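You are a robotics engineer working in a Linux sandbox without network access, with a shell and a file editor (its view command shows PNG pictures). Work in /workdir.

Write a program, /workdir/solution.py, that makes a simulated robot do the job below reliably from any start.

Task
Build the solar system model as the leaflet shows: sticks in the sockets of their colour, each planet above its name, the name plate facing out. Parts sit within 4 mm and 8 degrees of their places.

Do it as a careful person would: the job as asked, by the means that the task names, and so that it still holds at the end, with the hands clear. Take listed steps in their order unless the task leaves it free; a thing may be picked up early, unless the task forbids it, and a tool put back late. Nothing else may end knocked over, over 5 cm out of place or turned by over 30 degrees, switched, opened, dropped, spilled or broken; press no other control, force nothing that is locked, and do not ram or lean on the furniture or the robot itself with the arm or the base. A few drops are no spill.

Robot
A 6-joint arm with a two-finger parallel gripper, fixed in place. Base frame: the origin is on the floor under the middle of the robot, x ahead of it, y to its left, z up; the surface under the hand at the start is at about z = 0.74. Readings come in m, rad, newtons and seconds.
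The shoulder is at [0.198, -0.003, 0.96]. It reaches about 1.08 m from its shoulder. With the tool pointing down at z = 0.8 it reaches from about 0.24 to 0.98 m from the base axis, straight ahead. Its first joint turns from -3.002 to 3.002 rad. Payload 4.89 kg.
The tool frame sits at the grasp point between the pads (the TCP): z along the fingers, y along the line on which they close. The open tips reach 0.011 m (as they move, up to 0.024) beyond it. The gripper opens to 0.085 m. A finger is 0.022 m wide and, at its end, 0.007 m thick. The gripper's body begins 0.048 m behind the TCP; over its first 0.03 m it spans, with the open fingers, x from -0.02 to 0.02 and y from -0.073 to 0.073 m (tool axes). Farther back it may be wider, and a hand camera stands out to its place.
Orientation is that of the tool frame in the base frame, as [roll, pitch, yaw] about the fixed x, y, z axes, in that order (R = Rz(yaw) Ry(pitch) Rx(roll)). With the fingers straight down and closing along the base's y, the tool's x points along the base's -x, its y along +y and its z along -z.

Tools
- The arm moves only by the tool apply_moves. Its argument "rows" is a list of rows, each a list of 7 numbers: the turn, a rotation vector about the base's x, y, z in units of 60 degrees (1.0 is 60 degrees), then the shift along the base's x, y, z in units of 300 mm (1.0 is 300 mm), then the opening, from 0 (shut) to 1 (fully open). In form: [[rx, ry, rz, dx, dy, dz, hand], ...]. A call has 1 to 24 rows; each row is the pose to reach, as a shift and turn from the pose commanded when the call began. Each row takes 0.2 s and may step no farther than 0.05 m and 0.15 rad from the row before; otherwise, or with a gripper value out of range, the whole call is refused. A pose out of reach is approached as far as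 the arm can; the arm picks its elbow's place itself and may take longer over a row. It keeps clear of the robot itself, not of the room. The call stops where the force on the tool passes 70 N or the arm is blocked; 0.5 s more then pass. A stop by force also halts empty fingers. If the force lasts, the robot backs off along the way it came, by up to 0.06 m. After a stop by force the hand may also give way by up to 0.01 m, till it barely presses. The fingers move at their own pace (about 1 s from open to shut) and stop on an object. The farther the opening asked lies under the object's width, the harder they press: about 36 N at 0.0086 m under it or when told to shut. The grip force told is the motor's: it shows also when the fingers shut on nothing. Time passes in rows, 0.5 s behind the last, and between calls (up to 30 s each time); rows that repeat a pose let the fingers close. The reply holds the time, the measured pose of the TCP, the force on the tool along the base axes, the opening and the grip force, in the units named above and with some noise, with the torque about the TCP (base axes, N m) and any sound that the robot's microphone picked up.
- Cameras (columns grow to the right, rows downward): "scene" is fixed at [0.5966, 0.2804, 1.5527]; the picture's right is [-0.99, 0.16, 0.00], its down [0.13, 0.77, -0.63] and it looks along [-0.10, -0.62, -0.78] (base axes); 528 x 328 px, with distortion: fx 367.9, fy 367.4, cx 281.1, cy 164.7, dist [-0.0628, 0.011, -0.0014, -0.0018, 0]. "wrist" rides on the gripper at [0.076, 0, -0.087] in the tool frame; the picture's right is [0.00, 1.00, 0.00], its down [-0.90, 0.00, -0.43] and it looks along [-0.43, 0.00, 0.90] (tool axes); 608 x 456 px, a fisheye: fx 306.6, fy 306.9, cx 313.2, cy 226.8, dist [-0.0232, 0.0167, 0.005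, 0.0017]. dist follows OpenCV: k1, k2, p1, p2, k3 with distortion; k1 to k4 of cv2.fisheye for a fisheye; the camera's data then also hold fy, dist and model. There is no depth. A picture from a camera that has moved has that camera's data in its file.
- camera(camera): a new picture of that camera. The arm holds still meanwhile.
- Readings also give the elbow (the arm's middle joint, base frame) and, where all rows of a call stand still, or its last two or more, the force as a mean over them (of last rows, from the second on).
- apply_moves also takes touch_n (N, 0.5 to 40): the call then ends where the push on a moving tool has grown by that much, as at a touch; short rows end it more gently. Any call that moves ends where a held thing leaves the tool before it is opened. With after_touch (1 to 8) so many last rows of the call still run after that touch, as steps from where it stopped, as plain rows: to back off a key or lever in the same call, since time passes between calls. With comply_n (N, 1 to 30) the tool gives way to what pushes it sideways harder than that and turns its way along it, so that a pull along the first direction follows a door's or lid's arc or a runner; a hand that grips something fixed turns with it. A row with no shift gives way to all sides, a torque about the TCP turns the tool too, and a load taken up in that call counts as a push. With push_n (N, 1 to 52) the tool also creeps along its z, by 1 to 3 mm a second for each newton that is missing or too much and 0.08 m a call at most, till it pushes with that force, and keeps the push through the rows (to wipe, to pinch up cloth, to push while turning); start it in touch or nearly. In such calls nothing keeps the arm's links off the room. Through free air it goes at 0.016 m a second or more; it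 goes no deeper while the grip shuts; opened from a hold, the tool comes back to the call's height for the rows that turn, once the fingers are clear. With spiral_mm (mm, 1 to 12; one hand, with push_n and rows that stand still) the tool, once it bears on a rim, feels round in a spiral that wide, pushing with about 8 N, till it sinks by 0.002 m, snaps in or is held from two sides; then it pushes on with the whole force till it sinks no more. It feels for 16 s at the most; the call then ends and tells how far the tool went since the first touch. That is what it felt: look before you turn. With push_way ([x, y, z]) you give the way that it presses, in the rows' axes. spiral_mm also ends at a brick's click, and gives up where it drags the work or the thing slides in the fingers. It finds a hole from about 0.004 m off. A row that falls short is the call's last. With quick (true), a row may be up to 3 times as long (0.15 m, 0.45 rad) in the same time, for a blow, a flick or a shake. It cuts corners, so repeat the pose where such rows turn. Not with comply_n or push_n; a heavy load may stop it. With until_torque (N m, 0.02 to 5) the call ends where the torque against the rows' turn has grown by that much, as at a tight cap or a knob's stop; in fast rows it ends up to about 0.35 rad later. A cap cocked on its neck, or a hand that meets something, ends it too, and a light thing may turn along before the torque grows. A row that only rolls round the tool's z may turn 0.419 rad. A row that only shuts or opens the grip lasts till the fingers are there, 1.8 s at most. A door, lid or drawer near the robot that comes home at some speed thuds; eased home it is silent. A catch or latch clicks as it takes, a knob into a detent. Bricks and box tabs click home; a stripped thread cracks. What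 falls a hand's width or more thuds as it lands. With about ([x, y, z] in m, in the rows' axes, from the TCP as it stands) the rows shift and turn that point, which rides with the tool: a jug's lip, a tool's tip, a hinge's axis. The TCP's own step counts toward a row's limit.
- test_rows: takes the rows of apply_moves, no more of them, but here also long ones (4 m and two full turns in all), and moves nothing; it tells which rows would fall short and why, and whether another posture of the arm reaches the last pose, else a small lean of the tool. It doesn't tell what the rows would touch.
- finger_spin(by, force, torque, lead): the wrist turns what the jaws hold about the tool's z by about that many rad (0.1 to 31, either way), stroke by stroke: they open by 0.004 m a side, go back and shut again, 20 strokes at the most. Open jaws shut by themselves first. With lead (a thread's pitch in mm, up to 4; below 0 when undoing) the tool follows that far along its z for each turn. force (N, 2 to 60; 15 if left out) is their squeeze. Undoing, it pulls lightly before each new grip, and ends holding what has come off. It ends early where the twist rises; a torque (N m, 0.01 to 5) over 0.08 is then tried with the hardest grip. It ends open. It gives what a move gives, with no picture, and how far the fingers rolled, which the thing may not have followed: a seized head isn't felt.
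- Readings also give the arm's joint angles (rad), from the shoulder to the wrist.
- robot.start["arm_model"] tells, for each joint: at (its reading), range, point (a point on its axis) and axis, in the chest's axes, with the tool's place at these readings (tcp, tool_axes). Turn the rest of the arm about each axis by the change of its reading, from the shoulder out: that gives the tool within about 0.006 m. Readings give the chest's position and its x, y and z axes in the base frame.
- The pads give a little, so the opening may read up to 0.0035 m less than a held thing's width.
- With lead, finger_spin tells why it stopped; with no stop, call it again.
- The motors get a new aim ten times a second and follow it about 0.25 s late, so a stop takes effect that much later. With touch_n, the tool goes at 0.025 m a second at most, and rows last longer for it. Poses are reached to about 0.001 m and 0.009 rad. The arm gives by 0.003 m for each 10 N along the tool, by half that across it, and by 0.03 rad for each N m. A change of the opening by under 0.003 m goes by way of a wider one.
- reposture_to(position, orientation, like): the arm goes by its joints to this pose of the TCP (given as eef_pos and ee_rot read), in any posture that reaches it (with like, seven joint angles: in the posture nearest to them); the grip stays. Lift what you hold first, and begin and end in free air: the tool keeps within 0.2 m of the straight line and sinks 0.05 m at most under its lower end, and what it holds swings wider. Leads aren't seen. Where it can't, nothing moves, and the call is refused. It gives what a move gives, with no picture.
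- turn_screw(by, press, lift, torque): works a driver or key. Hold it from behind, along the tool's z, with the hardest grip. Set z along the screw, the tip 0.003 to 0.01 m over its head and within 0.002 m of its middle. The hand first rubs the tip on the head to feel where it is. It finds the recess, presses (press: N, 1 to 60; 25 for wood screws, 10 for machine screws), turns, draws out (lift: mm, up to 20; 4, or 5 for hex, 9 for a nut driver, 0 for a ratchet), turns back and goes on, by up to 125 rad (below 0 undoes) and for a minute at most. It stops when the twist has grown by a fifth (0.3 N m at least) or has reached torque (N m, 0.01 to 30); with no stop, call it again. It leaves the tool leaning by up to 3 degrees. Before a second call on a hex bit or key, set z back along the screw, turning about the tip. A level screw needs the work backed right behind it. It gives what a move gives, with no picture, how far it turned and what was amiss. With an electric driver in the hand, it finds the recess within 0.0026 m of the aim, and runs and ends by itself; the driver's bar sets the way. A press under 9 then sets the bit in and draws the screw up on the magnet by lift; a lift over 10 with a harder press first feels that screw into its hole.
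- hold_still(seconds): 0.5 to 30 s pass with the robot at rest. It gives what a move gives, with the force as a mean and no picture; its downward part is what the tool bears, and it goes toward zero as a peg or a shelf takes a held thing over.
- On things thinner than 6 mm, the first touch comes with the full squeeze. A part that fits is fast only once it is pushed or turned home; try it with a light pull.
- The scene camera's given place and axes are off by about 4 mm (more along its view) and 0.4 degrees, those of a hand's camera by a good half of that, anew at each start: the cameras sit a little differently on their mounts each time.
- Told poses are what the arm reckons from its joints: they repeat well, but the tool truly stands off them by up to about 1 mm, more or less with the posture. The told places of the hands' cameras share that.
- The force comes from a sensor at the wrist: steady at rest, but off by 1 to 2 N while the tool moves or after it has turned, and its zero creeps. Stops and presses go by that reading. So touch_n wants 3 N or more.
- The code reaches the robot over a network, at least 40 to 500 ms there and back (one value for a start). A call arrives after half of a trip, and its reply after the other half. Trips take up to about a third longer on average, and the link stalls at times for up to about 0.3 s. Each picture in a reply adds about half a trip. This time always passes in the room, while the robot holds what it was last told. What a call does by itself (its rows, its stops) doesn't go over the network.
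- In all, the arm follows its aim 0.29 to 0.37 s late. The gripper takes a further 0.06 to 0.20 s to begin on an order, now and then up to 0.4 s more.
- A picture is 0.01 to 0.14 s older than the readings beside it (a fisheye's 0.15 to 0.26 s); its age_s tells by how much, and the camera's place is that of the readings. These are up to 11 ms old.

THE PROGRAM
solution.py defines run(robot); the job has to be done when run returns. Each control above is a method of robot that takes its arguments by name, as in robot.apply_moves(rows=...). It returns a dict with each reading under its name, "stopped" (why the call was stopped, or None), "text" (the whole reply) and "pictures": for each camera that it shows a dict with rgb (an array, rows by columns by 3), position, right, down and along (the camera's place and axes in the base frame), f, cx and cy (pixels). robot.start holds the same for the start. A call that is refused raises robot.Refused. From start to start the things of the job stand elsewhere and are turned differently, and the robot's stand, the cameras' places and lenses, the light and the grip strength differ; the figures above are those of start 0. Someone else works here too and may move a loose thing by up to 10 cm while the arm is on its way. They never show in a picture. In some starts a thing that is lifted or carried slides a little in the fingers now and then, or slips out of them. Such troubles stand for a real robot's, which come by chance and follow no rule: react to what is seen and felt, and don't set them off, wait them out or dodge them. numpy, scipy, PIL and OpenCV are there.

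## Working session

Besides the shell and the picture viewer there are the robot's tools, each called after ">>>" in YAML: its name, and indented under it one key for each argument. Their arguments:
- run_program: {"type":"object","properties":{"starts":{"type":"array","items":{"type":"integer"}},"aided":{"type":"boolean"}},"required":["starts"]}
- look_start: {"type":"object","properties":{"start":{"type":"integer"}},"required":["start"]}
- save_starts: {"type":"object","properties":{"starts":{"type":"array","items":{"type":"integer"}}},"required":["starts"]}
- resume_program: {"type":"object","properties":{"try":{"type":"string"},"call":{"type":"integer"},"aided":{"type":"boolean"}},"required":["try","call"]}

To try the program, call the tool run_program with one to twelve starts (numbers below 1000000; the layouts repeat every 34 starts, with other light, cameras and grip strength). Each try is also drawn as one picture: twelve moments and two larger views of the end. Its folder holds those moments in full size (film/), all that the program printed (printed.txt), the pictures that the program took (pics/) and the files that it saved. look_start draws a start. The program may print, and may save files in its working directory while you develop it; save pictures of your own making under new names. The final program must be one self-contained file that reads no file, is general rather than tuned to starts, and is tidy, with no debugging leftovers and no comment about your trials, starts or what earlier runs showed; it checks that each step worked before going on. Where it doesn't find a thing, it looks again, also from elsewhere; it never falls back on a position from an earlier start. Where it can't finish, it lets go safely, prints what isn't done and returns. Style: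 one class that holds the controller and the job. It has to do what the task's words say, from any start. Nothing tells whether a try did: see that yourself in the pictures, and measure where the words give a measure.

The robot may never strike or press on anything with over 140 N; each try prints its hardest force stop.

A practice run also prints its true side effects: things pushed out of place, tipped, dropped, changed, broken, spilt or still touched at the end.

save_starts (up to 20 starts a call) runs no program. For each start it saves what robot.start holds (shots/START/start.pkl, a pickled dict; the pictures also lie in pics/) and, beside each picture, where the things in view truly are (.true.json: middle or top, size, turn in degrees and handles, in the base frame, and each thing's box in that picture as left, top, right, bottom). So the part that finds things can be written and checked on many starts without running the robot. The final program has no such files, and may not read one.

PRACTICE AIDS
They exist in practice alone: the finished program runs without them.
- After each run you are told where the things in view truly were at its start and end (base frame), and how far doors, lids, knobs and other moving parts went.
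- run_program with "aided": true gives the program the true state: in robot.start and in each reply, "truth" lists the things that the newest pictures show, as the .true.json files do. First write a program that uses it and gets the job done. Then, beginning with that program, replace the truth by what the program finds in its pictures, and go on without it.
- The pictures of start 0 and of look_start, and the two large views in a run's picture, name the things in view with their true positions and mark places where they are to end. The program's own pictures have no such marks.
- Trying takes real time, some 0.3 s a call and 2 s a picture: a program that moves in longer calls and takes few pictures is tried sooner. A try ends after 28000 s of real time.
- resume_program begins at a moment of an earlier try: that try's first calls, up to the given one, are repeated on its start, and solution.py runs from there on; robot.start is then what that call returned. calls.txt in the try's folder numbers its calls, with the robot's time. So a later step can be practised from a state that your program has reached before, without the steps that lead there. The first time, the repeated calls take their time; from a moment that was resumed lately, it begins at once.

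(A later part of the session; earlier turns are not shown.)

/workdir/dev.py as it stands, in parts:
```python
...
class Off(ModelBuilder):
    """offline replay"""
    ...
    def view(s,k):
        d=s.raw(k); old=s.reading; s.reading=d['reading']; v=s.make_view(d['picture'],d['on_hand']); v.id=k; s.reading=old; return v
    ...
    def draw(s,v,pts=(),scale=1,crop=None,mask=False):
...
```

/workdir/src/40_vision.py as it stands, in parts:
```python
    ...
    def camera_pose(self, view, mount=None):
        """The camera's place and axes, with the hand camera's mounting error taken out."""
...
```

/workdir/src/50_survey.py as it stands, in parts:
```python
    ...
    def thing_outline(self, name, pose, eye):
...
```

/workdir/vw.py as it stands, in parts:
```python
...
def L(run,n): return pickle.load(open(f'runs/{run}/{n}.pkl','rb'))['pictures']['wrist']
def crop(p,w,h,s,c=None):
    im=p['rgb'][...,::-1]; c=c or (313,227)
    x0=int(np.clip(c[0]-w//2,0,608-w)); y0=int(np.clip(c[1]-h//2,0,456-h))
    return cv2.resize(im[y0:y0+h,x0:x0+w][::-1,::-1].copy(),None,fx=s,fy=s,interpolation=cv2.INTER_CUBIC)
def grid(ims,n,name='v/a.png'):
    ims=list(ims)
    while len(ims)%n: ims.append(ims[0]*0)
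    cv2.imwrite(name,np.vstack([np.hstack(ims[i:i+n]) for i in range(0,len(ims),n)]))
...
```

```bash
cd /workdir && cat src/30_motion.py src/40_vision.py
```

```text
    # ------------------------------------------------------------------ the arm

    @property
    def position(self):
        return np.array(self.reading["eef_pos"], float)

    @property
    def axes(self):
        return Rotation.from_euler("xyz", self.reading["ee_rot"]).as_matrix()

    @staticmethod
    def arm_lengths(start):
        model = start["arm_model"]
        points, tcp = np.array(model["point"]), np.array(model["tcp"])
        across, tool = np.array(model["axis"][1]), np.array(model["axis"][6])

        def span(a, b):
            return np.linalg.norm(np.cross(a - b, across))

        hand = (tcp - points[5]) @ tool
        return Bag(hub=points[0] + start["chest position"], upper=span(points[3], points[1]),
                   fore=span(points[4], points[3]), wrist=span(tcp - hand * tool, points[4]), hand=hand,
                   offset=(tcp - hand * tool - points[0]) @ across, limits=np.array(model["range"])[[0, 1, 3, 4, 5, 6]])

    def posture(self, position, axes):
        """The elbow-up joint angles for a pose and spheres along the wrist and forearm; None if out of reach."""
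        arm, tool = self.arm, axes[:, 2]
        wrist = position - arm.hand * tool - arm.hub
        radius = np.hypot(*wrist[:2])
        if radius < arm.offset + 0.01:
            return None
        swivel = np.arctan2(wrist[1], wrist[0]) - np.arcsin(arm.offset / radius)
        out, across, _ = self.spin(swivel).T
        link = self.unit(np.cross(tool, across))
        knuckle = wrist - arm.wrist * link
        reach, rise = knuckle @ out, knuckle[2]
        bend = (reach ** 2 + rise ** 2 - arm.upper ** 2 - arm.fore ** 2) / (2 * arm.upper * arm.fore)
        if abs(bend) >= 1:
            return None
        elbow = np.arccos(bend)
        shoulder = np.arctan2(reach, rise) - np.arctan2(arm.fore * np.sin(elbow), arm.upper + arm.fore * bend)
        joints = np.array([swivel, shoulder, elbow, shoulder + elbow + np.arctan2(link[2], link @ out),
                           np.arccos(tool @ across), np.arctan2(np.cross(axes[:, 0], link) @ tool, -link @ axes[:, 0])])
        if (joints < arm.limits[:, 0] + 0.08).any() or (joints > arm.limits[:, 1] - 0.08).any():
            return None
        forearm_end = knuckle - arm.offset * across
        elbow_spot = arm.upper * (np.sin(shoulder) * out + np.cos(shoulder) * UP)
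        spots = [wrist, wrist - 0.03 * tool, knuckle, knuckle - 0.03 * link, knuckle - arm.offset / 2 * across,
                 forearm_end - 0.02 * across, *np.linspace(forearm_end, elbow_spot, 7)]
        return Bag(joints=joints, heading=swivel - joints[5], links=arm.hub + spots)

    @staticmethod
    def link_clearance(posture, spheres):
        tall = spheres[spheres[:, 2] > posture.links[:, 2].min() - 0.15]
        distance = np.linalg.norm(posture.links[:, None] - tall[:, :3], axis=2) - tall[:, 3]
        return min(distance.min(initial=1.0), posture.links[:, 2].min() - DISC_Z) - 0.055

    def lean_and_heading(self, position, axes):
        """An orientation as a lean from straight down and a heading that counts the wrist's winding."""
        lean = self.swing(-UP, axes[:, 2])
        forward = -lean.T @ axes[:, 0]
        heading = np.arctan2(forward[1], forward[0])
        posture = self.posture(position, axes)
        joints = self.reading["joint angles"]
        wound = posture.heading if posture else joints[0] - joints[6]
        return self.turn_vector(lean), wound + self.wrap(heading - wound)

    def crossing(self, start, goal, step):
        """Poses from one pose to another, straight where that keeps away from the robot's stand."""
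        (lean0, heading0), (lean1, heading1) = self.lean_and_heading(*start), self.lean_and_heading(*goal)
        angle = np.linalg.norm(lean1 - lean0) + abs(heading1 - heading0)
        count = int(max(np.linalg.norm(goal[0] - start[0]) / step, angle / 0.135)) + 1
        hub = self.arm.hub[:2]
        least = min(0.36, np.linalg.norm(start[0][:2] - hub), np.linalg.norm(goal[0][:2] - hub))
        poses = []
        for t in np.arange(1, count + 1) / count:
            position = start[0] + t * (goal[0] - start[0])
            position[:2] = hub + (position[:2] - hub) * max(1, least / np.linalg.norm(position[:2] - hub))
            axes = self.turn(lean0 + t * (lean1 - lean0)) @ self.downward(heading0 + t * (heading1 - heading0))
            poses.append((position, axes))
        return poses

    @staticmethod
    def straight(start, goal, axes, step):
        count = int(np.linalg.norm(goal - start) / step) + 1
        return [(start + (goal - start) * k / count, axes) for k in range(1, count + 1)]

    def route(self, start, goal, boxes, spheres, step=0.04, margin=0.02):
        """Up, across and down, at the least height that keeps clear; None if the arm cannot follow."""
        for height in np.arange(max(start[0][2], goal[0][2]), 1.25, 0.02):
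            over = [np.append(pose[0][:2], height) for pose in (start, goal)]
            poses = self.crossing((over[0], start[1]), (over[1], goal[1]), step)
            if any(self.clearance(*pose, boxes, spheres) < margin or self.headroom(*pose, boxes) < margin for pose in poses):
                continue
            postures = [self.posture(*pose) for pose in poses]
            if None in postures:
                return None
            if all(self.link_clearance(posture, spheres) > 0.01 for posture in postures):
                rise = self.straight(start[0], over[0], start[1], step) if height > start[0][2] + 0.002 else []
                sink = self.straight(over[1], goal[0], goal[1], step) if height > goal[0][2] else []
                return rise + poses + sink
        return None

    def rows(self, poses, origin):
        return [[*map(float, self.turn_vector(axes @ origin[1].T) / np.radians(60)),
                 *map(float, (position - origin[0]) / 0.3), float(self.opening / FULL_GAP)] for position, axes in poses]

    def reachable(self, poses):
        """Asks the robot whether it can follow these poses from where it stands."""
        picked = [poses[k] for k in np.linspace(0, len(poses) - 1, min(24, len(poses))).round().astype(int)]
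        try:
            return "fall short" not in self.robot.test_rows(rows=self.rows(picked, (self.position, self.axes)))["text"]
        except self.robot.Refused:
            return False

    def follow(self, poses, rest=0, **options):
        """Moves through the poses, then rests for so many rows. Tells whether it got through."""
        origin = (self.position, self.axes)
        poses = list(poses) + [poses[-1]] * rest
        for first in range(0, len(poses), 24):
            batch = poses[first:first + 24]
            self.reading = self.robot.apply_moves(rows=self.rows(batch, origin), **options)
            if self.reading["stopped"] or "out of reach" in self.reading["text"]:
                return False
            origin = batch[-1]
        return True

    def slide(self, position, axes=None, step=0.02, rest=0, **options):
        """A short straight move."""
        axes = self.axes if axes is None else axes
        change = self.turn_vector(axes @ self.axes.T)
        count = int(max(np.linalg.norm(position - self.position) / step, np.linalg.norm(change) / 0.1)) + 1
        poses = [(self.position + t * (position - self.position), self.turn(t * change) @ self.axes)
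                 for t in np.arange(1, count + 1) / count]
        return self.follow(poses, rest, **options)

    def set_opening(self, gap):
        self.opening = float(np.clip(gap, 0, FULL_GAP))
        self.follow([(self.position, self.axes)])

    def carried_boxes(self):
        """The hand with what it holds."""
        if self.held is None:
            return self.hand_boxes(self.opening)
        part = self.held.part
        spheres = self.part_spheres(Bag(**{**vars(part), "centre": self.held.centre, "axes": self.held.axes}))
        spheres = spheres[::max(1, len(spheres) // 14)]
        return np.vstack([self.hand_boxes(part.width), spheres[:, [0, 1, 2, 0, 1, 2, 3]]])

    def travel(self, position, axes, margin=0.02):
        """Goes to a pose over all that is in the way, and comes to rest there."""
        step = 0.04 if self.held is None else 0.025
        poses = self.route((self.position, self.axes), (position, axes), self.carried_boxes(), self.obstacles(), step, margin)
        return poses is not None and self.reachable(poses) and self.follow(poses, rest=2)

    # ------------------------------------------------------------------ pictures

    def look(self, camera="wrist"):
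        return self.make_view(self.robot.camera(camera=camera)["pictures"][camera], camera == "wrist")

    def make_view(self, picture, on_hand):
        rgb = picture["rgb"].astype(np.float32)
        logs = np.log(cv2.GaussianBlur(rgb, (0, 0), 1.0) + 6)
        view = Bag(lens=picture, on_hand=on_hand, tool=(self.position, self.axes), maps={},
                   sharp=cv2.GaussianBlur(rgb, (0, 0), 0.6), chroma=logs[..., [0, 2]] - logs[..., [1]], light=logs.mean(2),
                   free=np.zeros(rgb.shape[:2], np.float32))
        view.free[3:-3, 3:-3] = 1
        if on_hand:
            self.mask_hand(view, self.reading["finger_gap"])
        return view

    def mask_hand(self, view, gap):
        """Marks the fingers, the palm and the dark corners as telling nothing."""
        y, z = gap / 2, self.finger_reach(gap)
        pad = [(0.011, y, z), (0.011, y + 0.008, z), (0.011, y + 0.015, z - 0.013), (0.011, y + 0.015, z - 0.04), (0.011, y, z - 0.04)]
        links = [(0.0195, y + 0.001, z - 0.04), (0.0195, y + 0.032, z - 0.042), (0.0195, 0.075, -0.06),
                 (0.0195, 0.075, -0.09), (0.0195, 0.007, -0.08)]
        palm = [(0.03, 0.0, -0.075), (0.03, 0.04, -0.075), (0.03, 0.04, -0.1), (0.03, 0.0, -0.1)]
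        for shape in (pad, links, palm):
            for side in (1, -1):
                spots = np.vstack([np.array(shape) * [face, side, 1] for face in (1, -1)])
                pixels = self.project(view, view.tool[0] + spots @ view.tool[1].T)
                cv2.fillConvexPoly(view.free, cv2.convexHull(pixels.round().astype(np.int32)), 0)
        rows, columns = np.indices(view.free.shape)
        view.free[np.hypot(columns - view.lens["cx"], rows - view.lens["cy"]) > 1.03 * view.lens["f"]] = 0

    def camera_pose(self, view, mount=None):
        """The camera's place and axes, with the hand camera's mounting error taken out."""
        lens = view.lens
        eye, frame = np.array(lens["position"], float), np.array([lens["right"], lens["down"], lens["along"]], float).T
        if not view.on_hand:
            return eye, frame
        mount, tool = self.mount if mount is None else mount, view.tool[1]
        return eye + tool @ mount[:3], self.turn(tool @ mount[3:]) @ frame

    def project(self, view, points, mount=None):
        eye, frame = self.camera_pose(view, mount)
        x, y, z = np.moveaxis((points - eye) @ frame, -1, 0)
        lens, k = view.lens, view.lens["dist"]
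        if lens["model"] == "fisheye":
            radius = np.hypot(x, y) + 1e-12
            angle = np.arctan2(radius, z)
            square = angle * angle
            scale = angle * (1 + square * (k[0] + square * (k[1] + square * (k[2] + square * k[3])))) / radius
            u, v = x * scale, y * scale
        else:
            x, y = x / np.maximum(z, 1e-3), y / np.maximum(z, 1e-3)
            square = np.minimum(x * x + y * y, 2.0)
            scale = 1 + square * (k[0] + square * (k[1] + square * k[4]))
            u = x * scale + 2 * k[2] * x * y + k[3] * (square + 2 * x * x)
            v = y * scale + 2 * k[3] * x * y + k[2] * (square + 2 * y * y)
        return np.stack([lens["f"] * u + lens["cx"], lens["fy"] * v + lens["cy"]], -1)

    @staticmethod
    def sample(image, pixels, method=cv2.INTER_LINEAR):
        """The image's values at pixels of shape (n, 2) or (n, m, 2); 0 outside it."""
        grid = np.clip(pixels, -10, 5000).astype(np.float32)
        values = cv2.remap(image, grid if grid.ndim == 3 else grid[None], None, method)
        return values if grid.ndim == 3 else values[0]

    def likeness(self, view, colour):
        """How much each pixel looks like the colour, from 0 to 1."""
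        if colour not in view.maps:
            chroma = view.chroma - self.tint

            def bell(name, along, across):
                wanted = np.array(COLOURS[name], np.float32)
                size = np.linalg.norm(wanted)
                u, v = wanted / size if size else (1.0, 0.0)
                off = chroma - wanted
                return np.exp(-0.5 * (((off[..., 0] * u + off[..., 1] * v) / (0.028 + along * size)) ** 2
                                      + ((off[..., 1] * u - off[..., 0] * v) / (0.028 + across * size)) ** 2))

            like = bell(colour, 0.25, 0.13)
            for background in ("table", "wood", "navy"):
                if background != colour:
                    like *= 1 - bell(background, 0.06, 0.02)
            view.maps[colour] = like.astype(np.float32)
        return view.maps[colour]

    def evidence(self, views, colour, points):
        """The likeness at points of shape (n, m, 3), over the views that show them; near views count most."""
        total, weights = 0.0, 1e-3
        for view in views:
            pixels = self.project(view, points)
            weight = self.sample(view.free, pixels) / ((points - self.camera_pose(view)[0]) ** 2).sum(-1)
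            total, weights = total + weight * self.sample(self.likeness(view, colour), pixels), weights + weight
        return (total / weights).astype(np.float32)

    @staticmethod
    def plane(centre, count, step, z):
        offsets = np.arange(-count, count + 1) * step
        x, y = np.meshgrid(centre[0] + offsets, centre[1] + offsets, indexing="ij")
        return np.stack([x, y, np.full_like(x, z)], -1)

    def search(self, views, marks, centre, span, yaws, step):
        """Slides a pattern over the table. Marks are (colour, weight, points at one height).

        Gives the best pose and its score."""
        count = int(span / step)
        border = int(max(np.hypot(*spots[:, :2].T).max() for _, _, spots in marks) / step) + 2
        layers = {}
        for colour, _, spots in marks:
            if (colour, spots[0, 2]) not in layers:
                fine = self.evidence(views, colour, self.plane(centre, 2 * (count + border), step / 2, spots[0, 2]))
                layers[colour, spots[0, 2]] = cv2.GaussianBlur(fine, (0, 0), 1.0)[::2, ::2].copy()
        best, size = (None, -np.inf), 2 * count + 1
        for yaw in yaws:
            score = np.zeros((size, size), np.float32)
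            for colour, weight, spots in marks:
                layer = layers[colour, spots[0, 2]]
                cells = np.round(spots @ self.spin(yaw)[:2].T / step).astype(int) + border
                score += sum(layer[i:i + size, j:j + size] for i, j in cells) * (weight / len(cells))
            if score.max() > best[1]:
                i, j = np.unravel_index(score.argmax(), score.shape)
                best = np.array([centre[0] + (i - count) * step, centre[1] + (j - count) * step, yaw, 0.0]), score.max()
        return best

    def find_edges(self, view, outline, colour, reach, mount):
        """For each point of an outline, the best edge within so many pixels along its normal."""
        pixels = self.project(view, outline[:, :3], mount)
        tangent = self.unit(self.project(view, outline[:, :3] + 1e-4 * outline[:, 3:6], mount) - pixels)
        normal = np.column_stack([-tangent[:, 1], tangent[:, 0]])
        steps = np.arange(-np.ceil(reach) - 1, np.ceil(reach) + 1.1, 0.5)
        strip = pixels[:, None] + steps[:, None] * normal[:, None]
        profile = self.sample(view.sharp, strip, cv2.INTER_CUBIC)
        slope = np.linalg.norm(profile[:, 2:] - profile[:, :-2], axis=-1)
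        steps, strip = steps[1:-1], strip[:, 1:-1]
        merit = np.sqrt(slope) * np.exp(-0.3 * (steps / reach) ** 2)
        if colour:
            like, shift = self.likeness(view, colour), 2.2 * normal[:, None]
            merit *= 0.15 + np.clip(self.sample(like, strip - shift) - self.sample(like, strip + shift), 0, 1)
        peak = (slope[:, 1:-1] >= slope[:, :-2]) & (slope[:, 1:-1] >= slope[:, 2:]) & (slope[:, 1:-1] > 2.5)
        rows, best = np.arange(len(pixels)), 1 + np.argmax(merit[:, 1:-1] * peak, 1)
        before, at, after = (slope[rows, best + k] for k in (-1, 0, 1))
        offset = steps[best] + 0.25 * np.clip((before - after) / np.minimum(before - 2 * at + after, -1e-6), -1, 1)
        shown = outline[:, 6] * (np.minimum(*(self.sample(view.free, pixels + k * normal) for k in (-2.5, 2.5))) > 0.9)
        return np.column_stack([pixels + offset[:, None] * normal, normal, shown, shown * peak.any(1)])

    def fit(self, views, shape, guess, spread, reach, with_mount=False):
        """Fits shape(values, eye) -> [(outline, colour)] to the edges in the views.

        The guess may be off by about reach. With with_mount, the last six values are the camera's mounting
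        error. Gives the values and the share of the visible outline that lies on edges."""
        guess, spread = np.array(guess, float), np.array(spread, float)
        values = guess.copy()

        def outlines(x):
            mount = x[-6:] if with_mount else None
            return [(view, shape(x, self.camera_pose(view, mount)[0]), mount) for view in views]

        def misses(x):
            pixels = np.vstack([self.project(view, np.vstack([outline[:, :3] for outline, _ in pieces]), mount)
                                for view, pieces, mount in outlines(x)])
            return ((pixels - edges[:, :2]) * edges[:, 2:4]).sum(1)

        for share in (1, 0.7, 0.45, 0.25, 0.1, 0):
            edges, scales = [], []
            for view, pieces, mount in outlines(values):
                distance = np.linalg.norm(pieces[0][0][:, :3].mean(0) - self.camera_pose(view)[0])
                pixels = 2 + share * min(reach * view.lens["f"] / distance, 30)
                for outline, colour in pieces:
                    edges.append(self.find_edges(view, outline, colour, pixels, mount))
                    scales.append(np.full(len(outline), 0.2 * pixels))
            edges, scales = np.vstack(edges), np.concatenate(scales)
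            miss = misses(values)
            slopes = np.column_stack([(misses(values + nudge) - miss) * 100 for nudge in np.diag(spread) / 100])
            change = np.zeros(len(values))
            for _ in range(8):
                weights = edges[:, 5] / (1 + ((miss + slopes @ change) / scales) ** 2)
                change = -np.linalg.solve(slopes.T @ (slopes * weights[:, None]) + np.eye(len(values)),
                                          slopes.T @ (weights * miss) + (values - guess) / spread)
            values = values + change * spread
        hits = edges[:, 5] * (np.abs(miss + slopes @ change) < 0.8)
        return values, hits.sum() / max(edges[:, 4].sum(), 20)
```

```bash
cd /workdir && cat src/50_survey.py src/90_job.py dev.py solution.py vw.py; ls runs runs/009_start2 runs/009_start2/views
```

```text
    # ------------------------------------------------------------------ the things on the table

    def thing_marks(self, name):
        """The pattern of colours by which a thing is found."""
        def rim(size, z, count=8):
            return self.polygon(self.corners(*size, z), count)[:, :3]

        def circle(centre, radius, count):
            return self.arc(np.array(centre, float), UP, radius, count)[:, :3]

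        if name == "base":
            marks = [("navy", 1, circle([0, 0, DISC_Z], 0.123, 24)), ("navy", -1, circle([0, 0, DISC_Z], 0.152, 24))]
            return marks + [(colour, 0.25, np.array([self.socket_spot(n, RIM_Z - 0.004) for n in SOCKETS if SOCKETS[n][2] == colour]))
                            for colour in ("red", "yellow", "green", "blue")]
        if name == "leaflet":
            sheet = [("paper", 0.25, self.leaflet_spots(np.linspace(-0.2, 0.2, 9), up)) for up in (0.008, 0.285)]
            sheet += [("paper", 0.25, self.leaflet_spots([-0.11, 0.02, 0.06, 0.18], 0.045))]
            discs = [("navy", 0.4, self.leaflet_spots([-0.06, -0.03, 0.10, 0.125], 0.035)),
                     ("navy", 0.4, self.leaflet_spots([-0.18, -0.15, -0.09, 0.0, 0.08, 0.16], 0.205))]
            return sheet + discs + [("table", 0.3, np.column_stack([np.linspace(-0.2, 0.2, 9), np.full((9, 2), (-0.015, TABLE_Z))]))]
        size = np.array(SIZES[name])
        if name == "table":
            return [("table", 1, rim(size - 0.04, TABLE_Z, 14)), ("table", -1, rim(size + 0.04, TABLE_Z, 14))]
        if name == "bin":
            return [("paper", 0.6, rim(size - 0.02, BIN_Z)), ("table", -0.4, rim(size - 0.02, BIN_Z)),
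                    ("paper", -0.3, rim(size + 0.05, BIN_Z)), ("cloth", 0.6, rim(size / 3, 0.81, 3))]
        marks = [("wood", 1, rim(size - 0.02, BOARD_Z)), ("wood", -1, rim(size + 0.02, BOARD_Z))]
        if name == "tray":
            return marks + [("cream", 0.25, circle([0, PEDESTAL_Y, 0.76], 0.025, 10))]
        return marks + [(colour, 0.15, np.array([[x, y, 0.785] for c, x, y in CUPS if c == colour]))
                        for colour in ("red", "yellow", "green", "blue")]

    def thing_outline(self, name, pose, eye):
        if name == "base":
            pieces = [(self.arc(self.place_in(pose, [0, 0, DISC_Z]), UP, DISC_RADIUS, 100), "navy")]
            filled = [part.seat for part in self.parts if part.done]
            rims = []
            for socket in SOCKETS:
                top, extra = self.place_in(pose, self.socket_spot(socket, RIM_Z)), 0.002 * (socket == "Sun")
                if socket in filled:
                    rims.append(self.rod_outline(top - 0.02 * UP, top, 0.009 + 1.5 * extra, eye, 5, (False, False)))
                else:
                    rims += [self.arc(top, UP, 0.0051 + extra, 12), self.arc(top, UP, 0.009 + 1.5 * extra, 10, top - eye, 1.4)]
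            return pieces + [(np.vstack(rims), None)]
        if name == "leaflet":
            corners = self.leaflet_spots(np.array([-1, 1, 1, -1]) * LEAFLET_WIDTH / 2, np.array([0, 0, 1, 1]) * LEAFLET_HEIGHT)
            return [(self.polygon(self.place_in(pose, corners), 25), "paper")]
        z, colour = dict(table=(TABLE_Z, "table"), bin=(BIN_Z, "paper")).get(name, (BOARD_Z, "wood"))
        return [(self.polygon(self.place_in(pose, self.corners(*SIZES[name], z)), 25), colour)]

    def fit_thing(self, name, views, pose, reach):
        return self.fit(views, lambda x, eye: self.thing_outline(name, x, eye), pose, [0.01, 0.01, 0.05, 0.0003], reach)

    def find_thing(self, name, views, centre, span, yaws=np.radians(np.arange(0, 360, 4))):
        """Searches for a thing around a place, first coarsely, and notes its pose. Tells whether it was found."""
        marks = self.thing_marks(name)
        pose, _ = self.search(views, marks, centre, span, yaws, 0.02 if name == "table" else 0.01)
        pose, score = self.search(views, marks, pose, 0.024, pose[2] + np.radians(np.arange(-8, 8.1, 1)), 0.004)
        pose, share = self.fit_thing(name, views, pose, 0.008)
        self.note("find", name, pose, score, share)
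        if score < 0.35:
            return False
        self.things[name] = pose
        return True

    def view_from_above(self, spot, height=OVERVIEW_Z):
        """A picture looking down on a spot, from as near over it as the arm reaches."""
        away = self.unit(np.append(spot[:2] - self.arm.hub[:2], 0))
        heading = np.arctan2(away[1], away[0])
        distance = np.linalg.norm(spot[:2] - self.arm.hub[:2])
        for radius in np.clip(distance + 0.03, (0.36, 0.45, 0.45), (0.8, 0.72, 0.6)):
            position = np.append(self.arm.hub[:2] + radius * away[:2], height)
            if self.travel(position, self.downward(heading, -0.2)):
                break
        return self.look()

    def overview(self):
        """Pictures of the whole table top."""
        spots = [(-0.33, -0.15, 0), (-0.02, -0.22, 0), (0.2, 0.02, 0), (0.45, -0.02, 0), (0.33, -0.27, 0)]
        spots = self.place_in(self.things["table"], spots)
        if np.linalg.norm(spots[-1, :2] - self.position[:2]) < np.linalg.norm(spots[0, :2] - self.position[:2]):
            spots = spots[::-1]
        self.set_opening(FULL_GAP)
        return [self.view_from_above(spot) for spot in spots]

    def balance_colours(self, views):
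        """Takes the colour of the table around the base as the reference for all others."""
        spots = self.arc(self.place_in(self.things["base"], [0, 0, TABLE_Z]), UP, DISC_RADIUS + 0.03, 300)[:, :3]
        seen = [self.project(view, spots) for view in views]
        tints = np.vstack([self.sample(view.chroma, pixels)[self.sample(view.free, pixels) > 0.9]
                           for view, pixels in zip(views, seen)])
        tint = np.array(TABLE_TINT)
        for reach in (0.15, 0.1, 0.06, 0.04):
            near = np.linalg.norm(tints - tint, axis=1) < reach
            tint = np.median(tints[near], 0) if near.sum() > 10 else tint
        self.tint = tint.astype(np.float32)
        for view in views:
            view.maps.clear()

    def calibrate(self):
        """Looks at the base with the hand turned several ways, which tells how the camera sits on the hand."""
        centre = self.place_in(self.things["base"], [0, 0, 0.88])
        away = np.arctan2(*(centre - self.arm.hub)[1::-1]) - 0.25
        views = []
        for turn, pitch, rise in ((2.6, 0, 0), (1.3, 0, 0.04), (0, 0, 0), (0, -0.4, 0.08), (-1.3, 0, 0), (-2.6, 0, 0.04)):
            axes = self.downward(away + turn, pitch)
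            if self.travel(centre + rise * UP - 0.01 * axes[:, 0], axes):
                views.append(self.look())
        if len(views) < 3:
            return False
        self.balance_colours(views)
        spread = [0.005, 0.005, 0.02, 0.0004] + [0.003] * 3 + [0.005] * 3
        values, share = self.fit(views, lambda x, eye: self.thing_outline("base", x, eye),
                                 np.append(self.things["base"], self.mount), spread, 0.005, with_mount=True)
        self.note("calibrate", values, share, self.tint)
        if share < 0.6:
            return False
        self.things["base"], self.mount = values[:4], values[4:]
        return True

    def survey(self):
        """Finds the table, the base and the other large things. Gives pictures of the whole table, or None."""
        pictures = self.robot.start["pictures"]
        views = [self.make_view(pictures[name], name == "wrist") for name in pictures]
        self.opening = FULL_GAP
        self.slide(np.append(self.position[:2], max(self.position[2], OVERVIEW_Z)), step=0.04)
        for bearing in (None, -0.6, 0.4, -1.5, 1.3):
            if bearing is not None:
                views.append(self.view_from_above(self.arm.hub + 0.55 * self.spin(bearing)[:, 0]))
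            if self.find_thing("base", views, np.array([0.45, 0.0]), 0.75):
                break
        else:
            return None
        base = self.things["base"]
        views = [view for view in views if view.on_hand] + [self.view_from_above(base)]
        if not self.find_thing("base", views[-1:], base, 0.15):
            return None
        self.balance_colours(views)
        if not self.find_thing("table", views, base, 0.45, np.radians(np.arange(0, 180, 3))):
            return None
        if self.local("table", self.arm.hub)[1] > 0:
            self.things["table"][2] += np.pi
        views = self.overview()
        table = self.things["table"] = self.fit_thing("table", views, self.things["table"], 0.02)[0]
        if not all([self.find_thing(name, views, table, 0.6) for name in ("base", "rack", "tray", "leaflet", "bin")]):
            return None
        return views if self.calibrate() else None

    def note(self, *what):
        pass
import sys,os,time,pickle; sys.path.insert(0,'/workdir')
import numpy as np
from core import *
np.set_printoptions(precision=4,suppress=True,linewidth=200)
def fmt(w):
    if isinstance(w,(float,np.floating)): return f'{w:.4f}'
    return str(w)
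class DevB(ModelBuilder):
    def __init__(s,robot):
        s.nv=0; s.t0=time.time(); os.makedirs('views',exist_ok=True); s.logf=open('log.txt','w'); super().__init__(robot)
    def note(s,*w): print(f"[{s.reading['clock']:.0f}s v{s.nv-1}]",*map(fmt,w),file=s.logf,flush=True)
    def make_view(s,picture,on_hand):
        v=super().make_view(picture,on_hand); v.id=s.nv
        rd={k:x for k,x in s.reading.items() if k not in('pictures',)}
        pickle.dump(dict(picture=picture,on_hand=on_hand,reading=rd,mount=s.mount,tint=s.tint,things=s.things,parts=s.parts,held=s.held),open(f'views/{s.nv}.pkl','wb')); s.nv+=1
        return v
    def follow(s,poses,rest=0,**o):
        ok=super().follow(poses,rest,**o)
        known=('clock','eef_pos','ee_rot','wrist_force','moment','finger_gap','gripper_force','joint angles','elbow','joints allow','chest','mean force')
        ex=[l[:150] for l in s.reading['text'].split('\n') if not l.startswith(known) and 'as much as was asked' not in l]
        if ex: s.note('   reply',ex)
        return ok
    def reachable(s,poses):
        ok=super().reachable(poses)
        if not ok: s.note('   unreachable',poses[-1][0])
        return ok
class Off(ModelBuilder):
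    """offline replay"""
    def __init__(s,run,k=None):
        s.run=run; st=pickle.load(open('/workdir/shots/0/start.pkl','rb')); super().__init__(Bag(start=st)); s.quiet=False
        if k is not None: s.state(k)
    def note(s,*w):
        if not s.quiet: print(*map(fmt,w))
    def raw(s,k): return pickle.load(open(f'/workdir/runs/{s.run}/views/{k}.pkl','rb'))
    def state(s,k):
        d=s.raw(k); s.mount,s.tint,s.things,s.parts,s.held,s.reading=d['mount'],d['tint'],d['things'],d['parts'],d['held'],d['reading']
    def view(s,k):
        d=s.raw(k); old=s.reading; s.reading=d['reading']; v=s.make_view(d['picture'],d['on_hand']); v.id=k; s.reading=old; return v
    def count(s): return len(os.listdir(f'/workdir/runs/{s.run}/views'))
    def draw(s,v,pts=(),scale=1,crop=None,mask=False):
        im=v.lens['rgb'][...,::-1].copy()
        if mask: im[v.free<0.5]=im[v.free<0.5]//2+np.array([90,0,0],'uint8')
        im=cv2.resize(im,None,fx=scale,fy=scale,interpolation=cv2.INTER_CUBIC)
        for P in pts:
            if P.shape[1]>6: P=P[P[:,6]>0]
            for u in s.project(v,P[:,:3]): cv2.circle(im,tuple(np.clip(np.round((u+.5)*scale-.5),-99,9999).astype(int)),1 if scale>1.4 else 0,(255,0,255),-1)
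        if crop is not None:
            c,w=crop; u=(s.project(v,np.array(c))+.5)*scale; im=cv2.getRectSubPix(im,(w,w),tuple(map(float,u)))
        return im
import sys; sys.path.insert(0,'/workdir')
from dev import *
def run(robot):
    b=DevB(robot); v=b.survey(); b.note('end',v is not None,time.time()-b.t0); b.look()
import pickle,cv2,numpy as np
def L(run,n): return pickle.load(open(f'runs/{run}/{n}.pkl','rb'))['pictures']['wrist']
def crop(p,w,h,s,c=None):
    im=p['rgb'][...,::-1]; c=c or (313,227)
    x0=int(np.clip(c[0]-w//2,0,608-w)); y0=int(np.clip(c[1]-h//2,0,456-h))
    return cv2.resize(im[y0:y0+h,x0:x0+w][::-1,::-1].copy(),None,fx=s,fy=s,interpolation=cv2.INTER_CUBIC)
def grid(ims,n,name='v/a.png'):
    ims=list(ims)
    while len(ims)%n: ims.append(ims[0]*0)
    cv2.imwrite(name,np.vstack([np.hstack(ims[i:i+n]) for i in range(0,len(ims),n)]))
def proj(p,P):
    P=np.asarray(P,float); M=np.array([p['right'],p['down'],p['along']]); q=(P-p['position'])@M.T
    k=p['dist']; r=np.hypot(q[...,0],q[...,1])+1e-12
    if p['model']=='fisheye':
        t=np.arctan2(r,q[...,2]); s=t*(1+k[0]*t**2+k[1]*t**4+k[2]*t**6+k[3]*t**8)/r
        x,y=q[...,0]*s,q[...,1]*s
    else:
        a,b=q[...,0]/q[...,2],q[...,1]/q[...,2]; r2=a*a+b*b; s=1+k[0]*r2+k[1]*r2**2+k[4]*r2**3
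        x=a*s+2*k[2]*a*b+k[3]*(r2+2*a*a); y=b*s+k[2]*(r2+2*b*b)+2*k[3]*a*b
    return np.stack([p['f']*x+p['cx'],p['fy']*y+p['cy']],-1)
def start(s): return pickle.load(open(f'shots/{s}/start.pkl','rb'))
def rz(a): c,s=np.cos(a),np.sin(a); return np.array([[c,-s,0],[s,c,0],[0,0,1.]])
def ortho(p,c,yaw,z,w,h,res,gridmm=0):
    x,y=np.meshgrid(np.arange(-w/2,w/2,res),np.arange(h/2,-h/2,-res)); R=rz(yaw)
    P=np.array([c[0],c[1],z])+x[...,None]*R[:,0]+y[...,None]*R[:,1]
    uv=proj(p,P).astype('f4'); im=cv2.remap(p['rgb'][...,::-1].copy(),uv[...,0],uv[...,1],cv2.INTER_CUBIC)
    if gridmm:
        for k in np.arange(-1,1,gridmm):
            i=int(round((k+w/2)/res)); j=int(round((h/2-k)/res)); col=(0,0,255) if abs(k)<1e-6 else (0,255,255)
            if 0<=i<im.shape[1]: im[::5,i]=col
            if 0<=j<im.shape[0]: im[j,::5]=col
    return im
runs:
002_start1
004_start0
005_start24
006_start0
007_start0
008_start0
009_start14
009_start2

runs/009_start2:
calls.txt
film
film.png
log.txt
pics
printed.txt
solution.py
views

runs/009_start2/views:
0.pkl
1.pkl
10.pkl
11.pkl
12.pkl
13.pkl
14.pkl
2.pkl
3.pkl
4.pkl
5.pkl
6.pkl
7.pkl
8.pkl
9.pkl
```

```bash
cd /workdir && cat runs/009_start2/log.txt runs/009_start14/log.txt; cat runs/009_start2/calls.txt | cut -c1-160 | head -60; cat > t5.py <<'E'
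from dev import *
from vw import grid
o=Off('009_start2',14)
ims=[]
for k in range(2,8):
    v=o.view(k); e=o.camera_pose(v)[0]
    pts=[p for n in o.things for p,_ in o.thing_outline(n,o.things[n],e)]
    ims.append(o.draw(v,pts,1,mask=True))
grid(ims,3)
E
python3 t5.py
```

```text
[1s v1] find base [ 0.6817 -0.083   3.1597  0.0002] 1.2453 0.7094
[4s v2] find base [ 0.684  -0.0745  3.1616 -0.0002] 1.3768 0.9262
[4s v2] find table [ 0.9034 -0.0976  1.5681 -0.0002] 0.5177 0.7791
[18s v7] find base [ 0.6834 -0.0745  3.1625 -0.0008] 1.3648 0.8267
[18s v7] find rack [ 0.7276  0.1864  4.6998 -0.0006] 0.9823 0.8125
[18s v7] find tray [ 0.7014 -0.3964  4.7109 -0.0005] 1.0730 0.7413
[18s v7] find leaflet [ 0.9149 -0.1111  4.8401  0.0001] 0.8816 0.8521
[18s v7] find bin [ 0.957  -0.5272  0.8115  0.    ] 0.5775 0.3866
[44s v13] calibrate [ 0.6813 -0.0734  3.1639 -0.0003  0.0024  0.0011  0.0006  0.0017  0.0015 -0.002 ] 0.9313 [-0.0356 -0.0958]
[44s v13] end True 53.2597
[1s v1] find base [ 0.4139 -0.2478  5.5677 -0.0001] 1.3856 0.6798
[5s v2] find base [ 0.4113 -0.2488  5.5673 -0.0004] 1.0284 0.5872
[5s v2] find table [ 0.5618 -0.4308  0.789   0.    ] 0.4487 0.7802
[27s v7] find base [ 0.4109 -0.2488  5.5654 -0.0008] 1.2596 0.6243
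[27s v7] find rack [ 0.6444 -0.1061  4.0121 -0.0004] 1.0231 0.5458
[27s v7] find tray [ 0.2148 -0.4898  3.9301 -0.0005] 1.0898 0.5891
[27s v7] find leaflet [ 0.5883 -0.4218  3.8673 -0.0001] 0.9378 0.6825
[27s v7] find bin [ 0.3321 -0.8242  0.7833 -0.0004] 0.7096 0.5420
[27s v7]    unreachable [ 0.4093 -0.2389  0.8792]
[53s v12] calibrate [ 0.4128 -0.2485  5.5646 -0.0004  0.0012 -0.0003 -0.0029 -0.0013 -0.0032  0.0009] 0.8942 [-0.0533 -0.0758]
[53s v12] end True 54.7213
1 0.9 s apply_moves
2 1.3 s test_rows
3 4.5 s apply_moves
4 4.6 s camera
5 5.8 s apply_moves
6 5.8 s test_rows
7 8.7 s apply_moves
8 8.7 s camera
9 8.8 s test_rows
10 11.7 s apply_moves
11 11.8 s camera
12 11.9 s test_rows
13 13.7 s apply_moves
14 13.8 s camera
15 13.9 s test_rows
16 16.2 s apply_moves
17 16.2 s camera
18 16.4 s test_rows
19 17.8 s apply_moves
20 17.9 s camera
21 19.8 s test_rows
22 25.2 s apply_moves
23 27.1 s apply_moves
24 27.1 s camera
25 27.3 s test_rows
26 30.5 s apply_moves
27 30.7 s camera
28 30.8 s test_rows
29 34.1 s apply_moves
30 34.1 s camera
31 34.3 s test_rows
32 36.5 s apply_moves
33 36.6 s camera
34 36.7 s test_rows
35 40.8 s apply_moves
36 40.8 s camera
37 41.0 s test_rows
38 44.2 s apply_moves
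39 44.3 s camera
40 44.7 s camera
```

View /workdir/v/a.png

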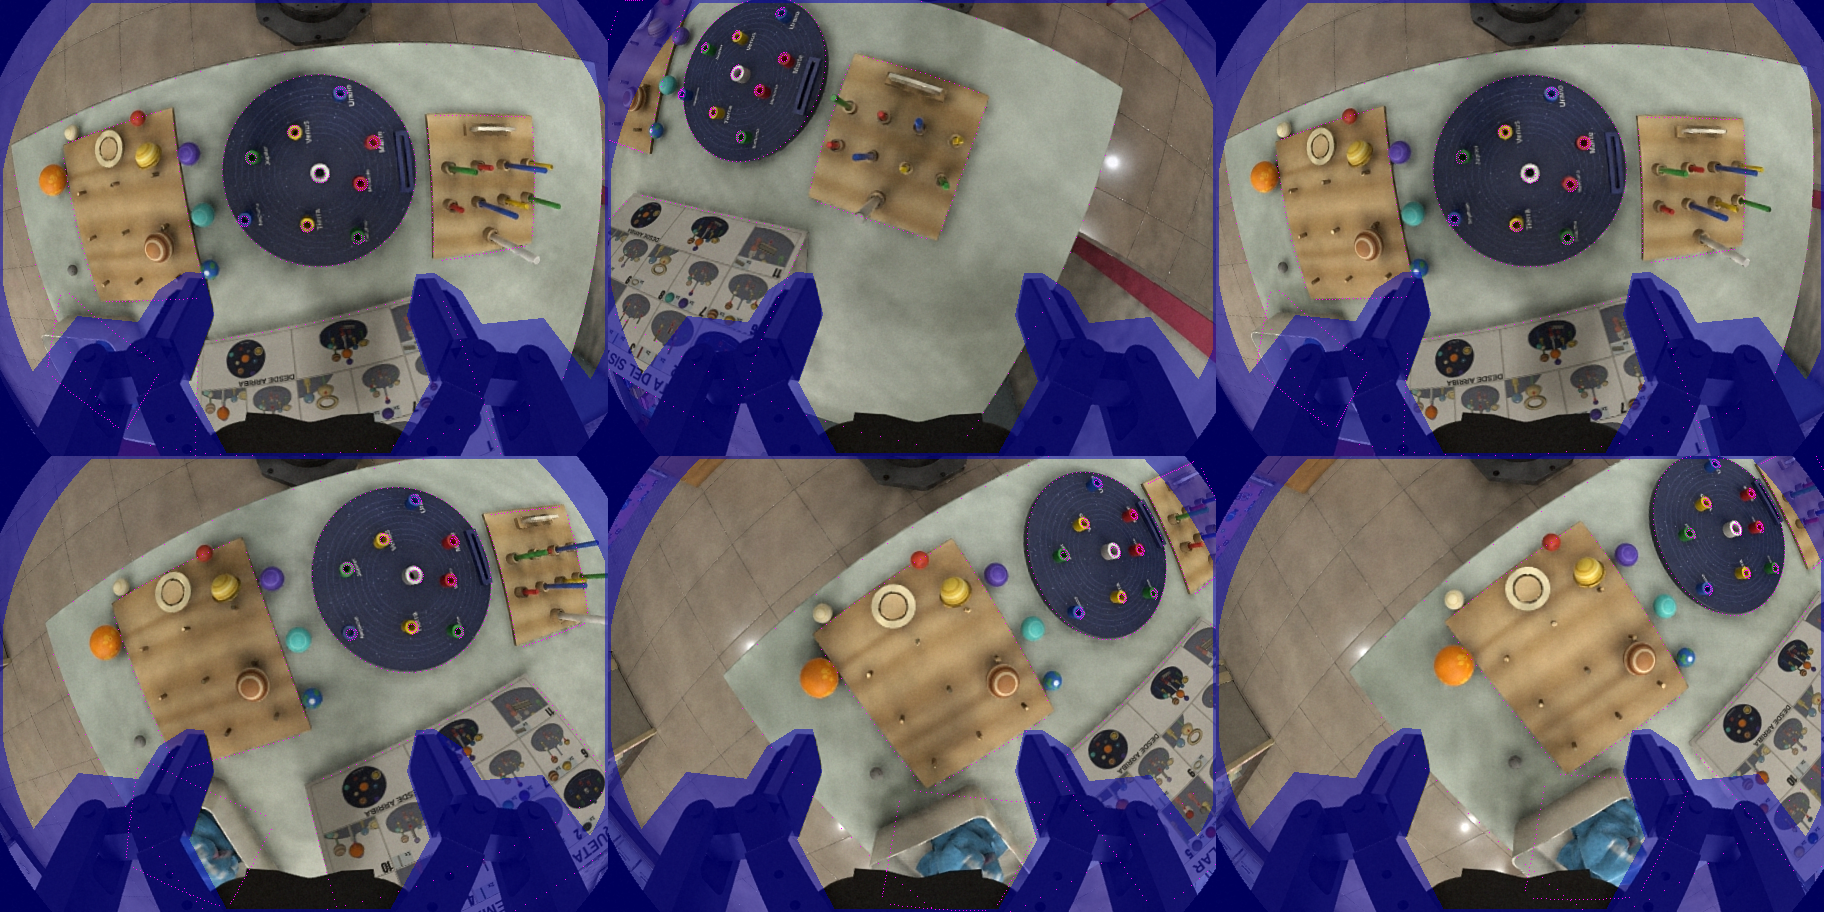

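View /workdir/start0/pics/000_scene.png

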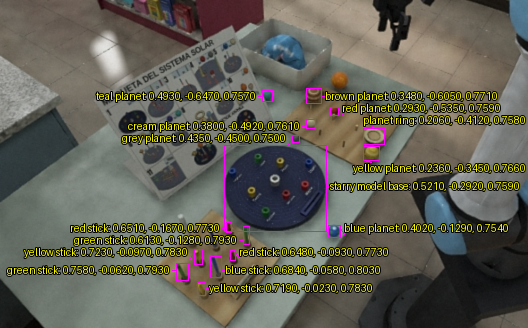

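```bash
cd /workdir && ls runs/005_start24 runs/006_start0 runs/007_start0 | tr '\n' ' '; cat runs/005_start24/solution.py | head -50; ls v
```

```text
runs/005_start24: base.pkl board.pkl calls.txt film film.png pics pl_blue.pkl pl_brown.pkl pl_cream.pkl pl_grey.pkl pl_red.pkl pl_teal.pkl pl_yellow.pkl plate0.pkl plate1.pkl plate2.pkl printed.txt ring0.pkl ring1.pkl solution.py sticks0.pkl sticks1.pkl  runs/006_start0: base0.pkl base1.pkl base10.pkl base2.pkl base3.pkl base4.pkl base5.pkl base6.pkl base7.pkl base8.pkl base9.pkl bin0.pkl bin1.pkl bin2.pkl calls.txt film film.png fing0.pkl fing1.pkl fing2.pkl fing3.pkl fing4.pkl fing5.pkl hand0.pkl hand1.pkl hand2.pkl over0.pkl over1.pkl over2.pkl pics plan0.pkl plan1.pkl plan2.pkl plan3.pkl plan4.pkl plan5.pkl plate0.pkl printed.txt solution.py stick0.pkl stick1.pkl stick2.pkl stick3.pkl stick4.pkl stick5.pkl  runs/007_start0: calls.txt film film.png p0.pkl p1.pkl p2.pkl p3.pkl pics printed.txt s0.pkl s1.pkl s2.pkl s3.pkl solution.py import sys,os; sys.path.insert(0,'/workdir')
from devlib import *
def run(robot):
    d=Dev(robot); Z=np.array([0,0,1.])
    T={t['name']:t for t in robot.start['truth']}
    a=np.radians(T['red stick']['yaw']); ex=rz(a)[:,0]; ey=rz(a)[:,1]; az=a+np.pi/2
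    S=np.mean([t['centre'] for t in robot.start['truth'] if 'stick' in t['name']],0); S[2]=0.75
    B=np.array(T['starry model base']['centre'])
    d.go([d.p[0],d.p[1],1.05])
    for n in ['yellow','blue','grey','brown','cream','red','teal']:
        c=np.array(T[n+' planet']['centre']); 
        d.go([d.p[0],d.p[1],0.95])
        d.look(c,np.arctan2(c[1],c[0]),np.radians(-15),0.15,'pl_'+n)
    c=np.array(T['planet ring']['centre'])
    d.look(c,np.arctan2(c[1],c[0]),np.radians(-15),0.17,'ring0')
    d.look(c+0.01*Z,az,np.radians(35),0.2,'ring1')
    d.go([d.p[0],d.p[1],1.0])
    d.look(c+0.09*ey+0.02*ex,az,np.radians(-25),0.33,'board')
    d.look(B,az,np.radians(-25),0.26,'base')
    d.look(S,az,np.radians(-25),0.3,'sticks0')
    d.look(S+0.03*Z,az,np.radians(25),0.27,'sticks1')
    d.look(S-0.09*ey+0.02*Z,az,np.radians(30),0.18,'plate0')
    d.go([d.p[0],d.p[1],1.0])
    d.look(S-0.09*ey+0.02*Z,az,np.radians(-25),0.22,'plate1')
    d.look(S-0.09*ey+0.02*Z,az,np.radians(-60),0.22,'plate2')
    d.go([d.p[0],d.p[1],1.0])
a.png
b.png
s0.png
scenes0.png
scenes1.png
scenes2.png
scenes3.png
```

```bash
cd /workdir && cat > t5.py <<'E'
from vw import *
ims=[crop(L('005_start24','pl_'+n),130,130,3) for n in ['yellow','blue','grey','brown','cream','red','teal']]+[crop(L('005_start24','plate0'),195,195,2)]
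grid(ims,4)
E
python3 t5.py
```

```text
(no output)
```

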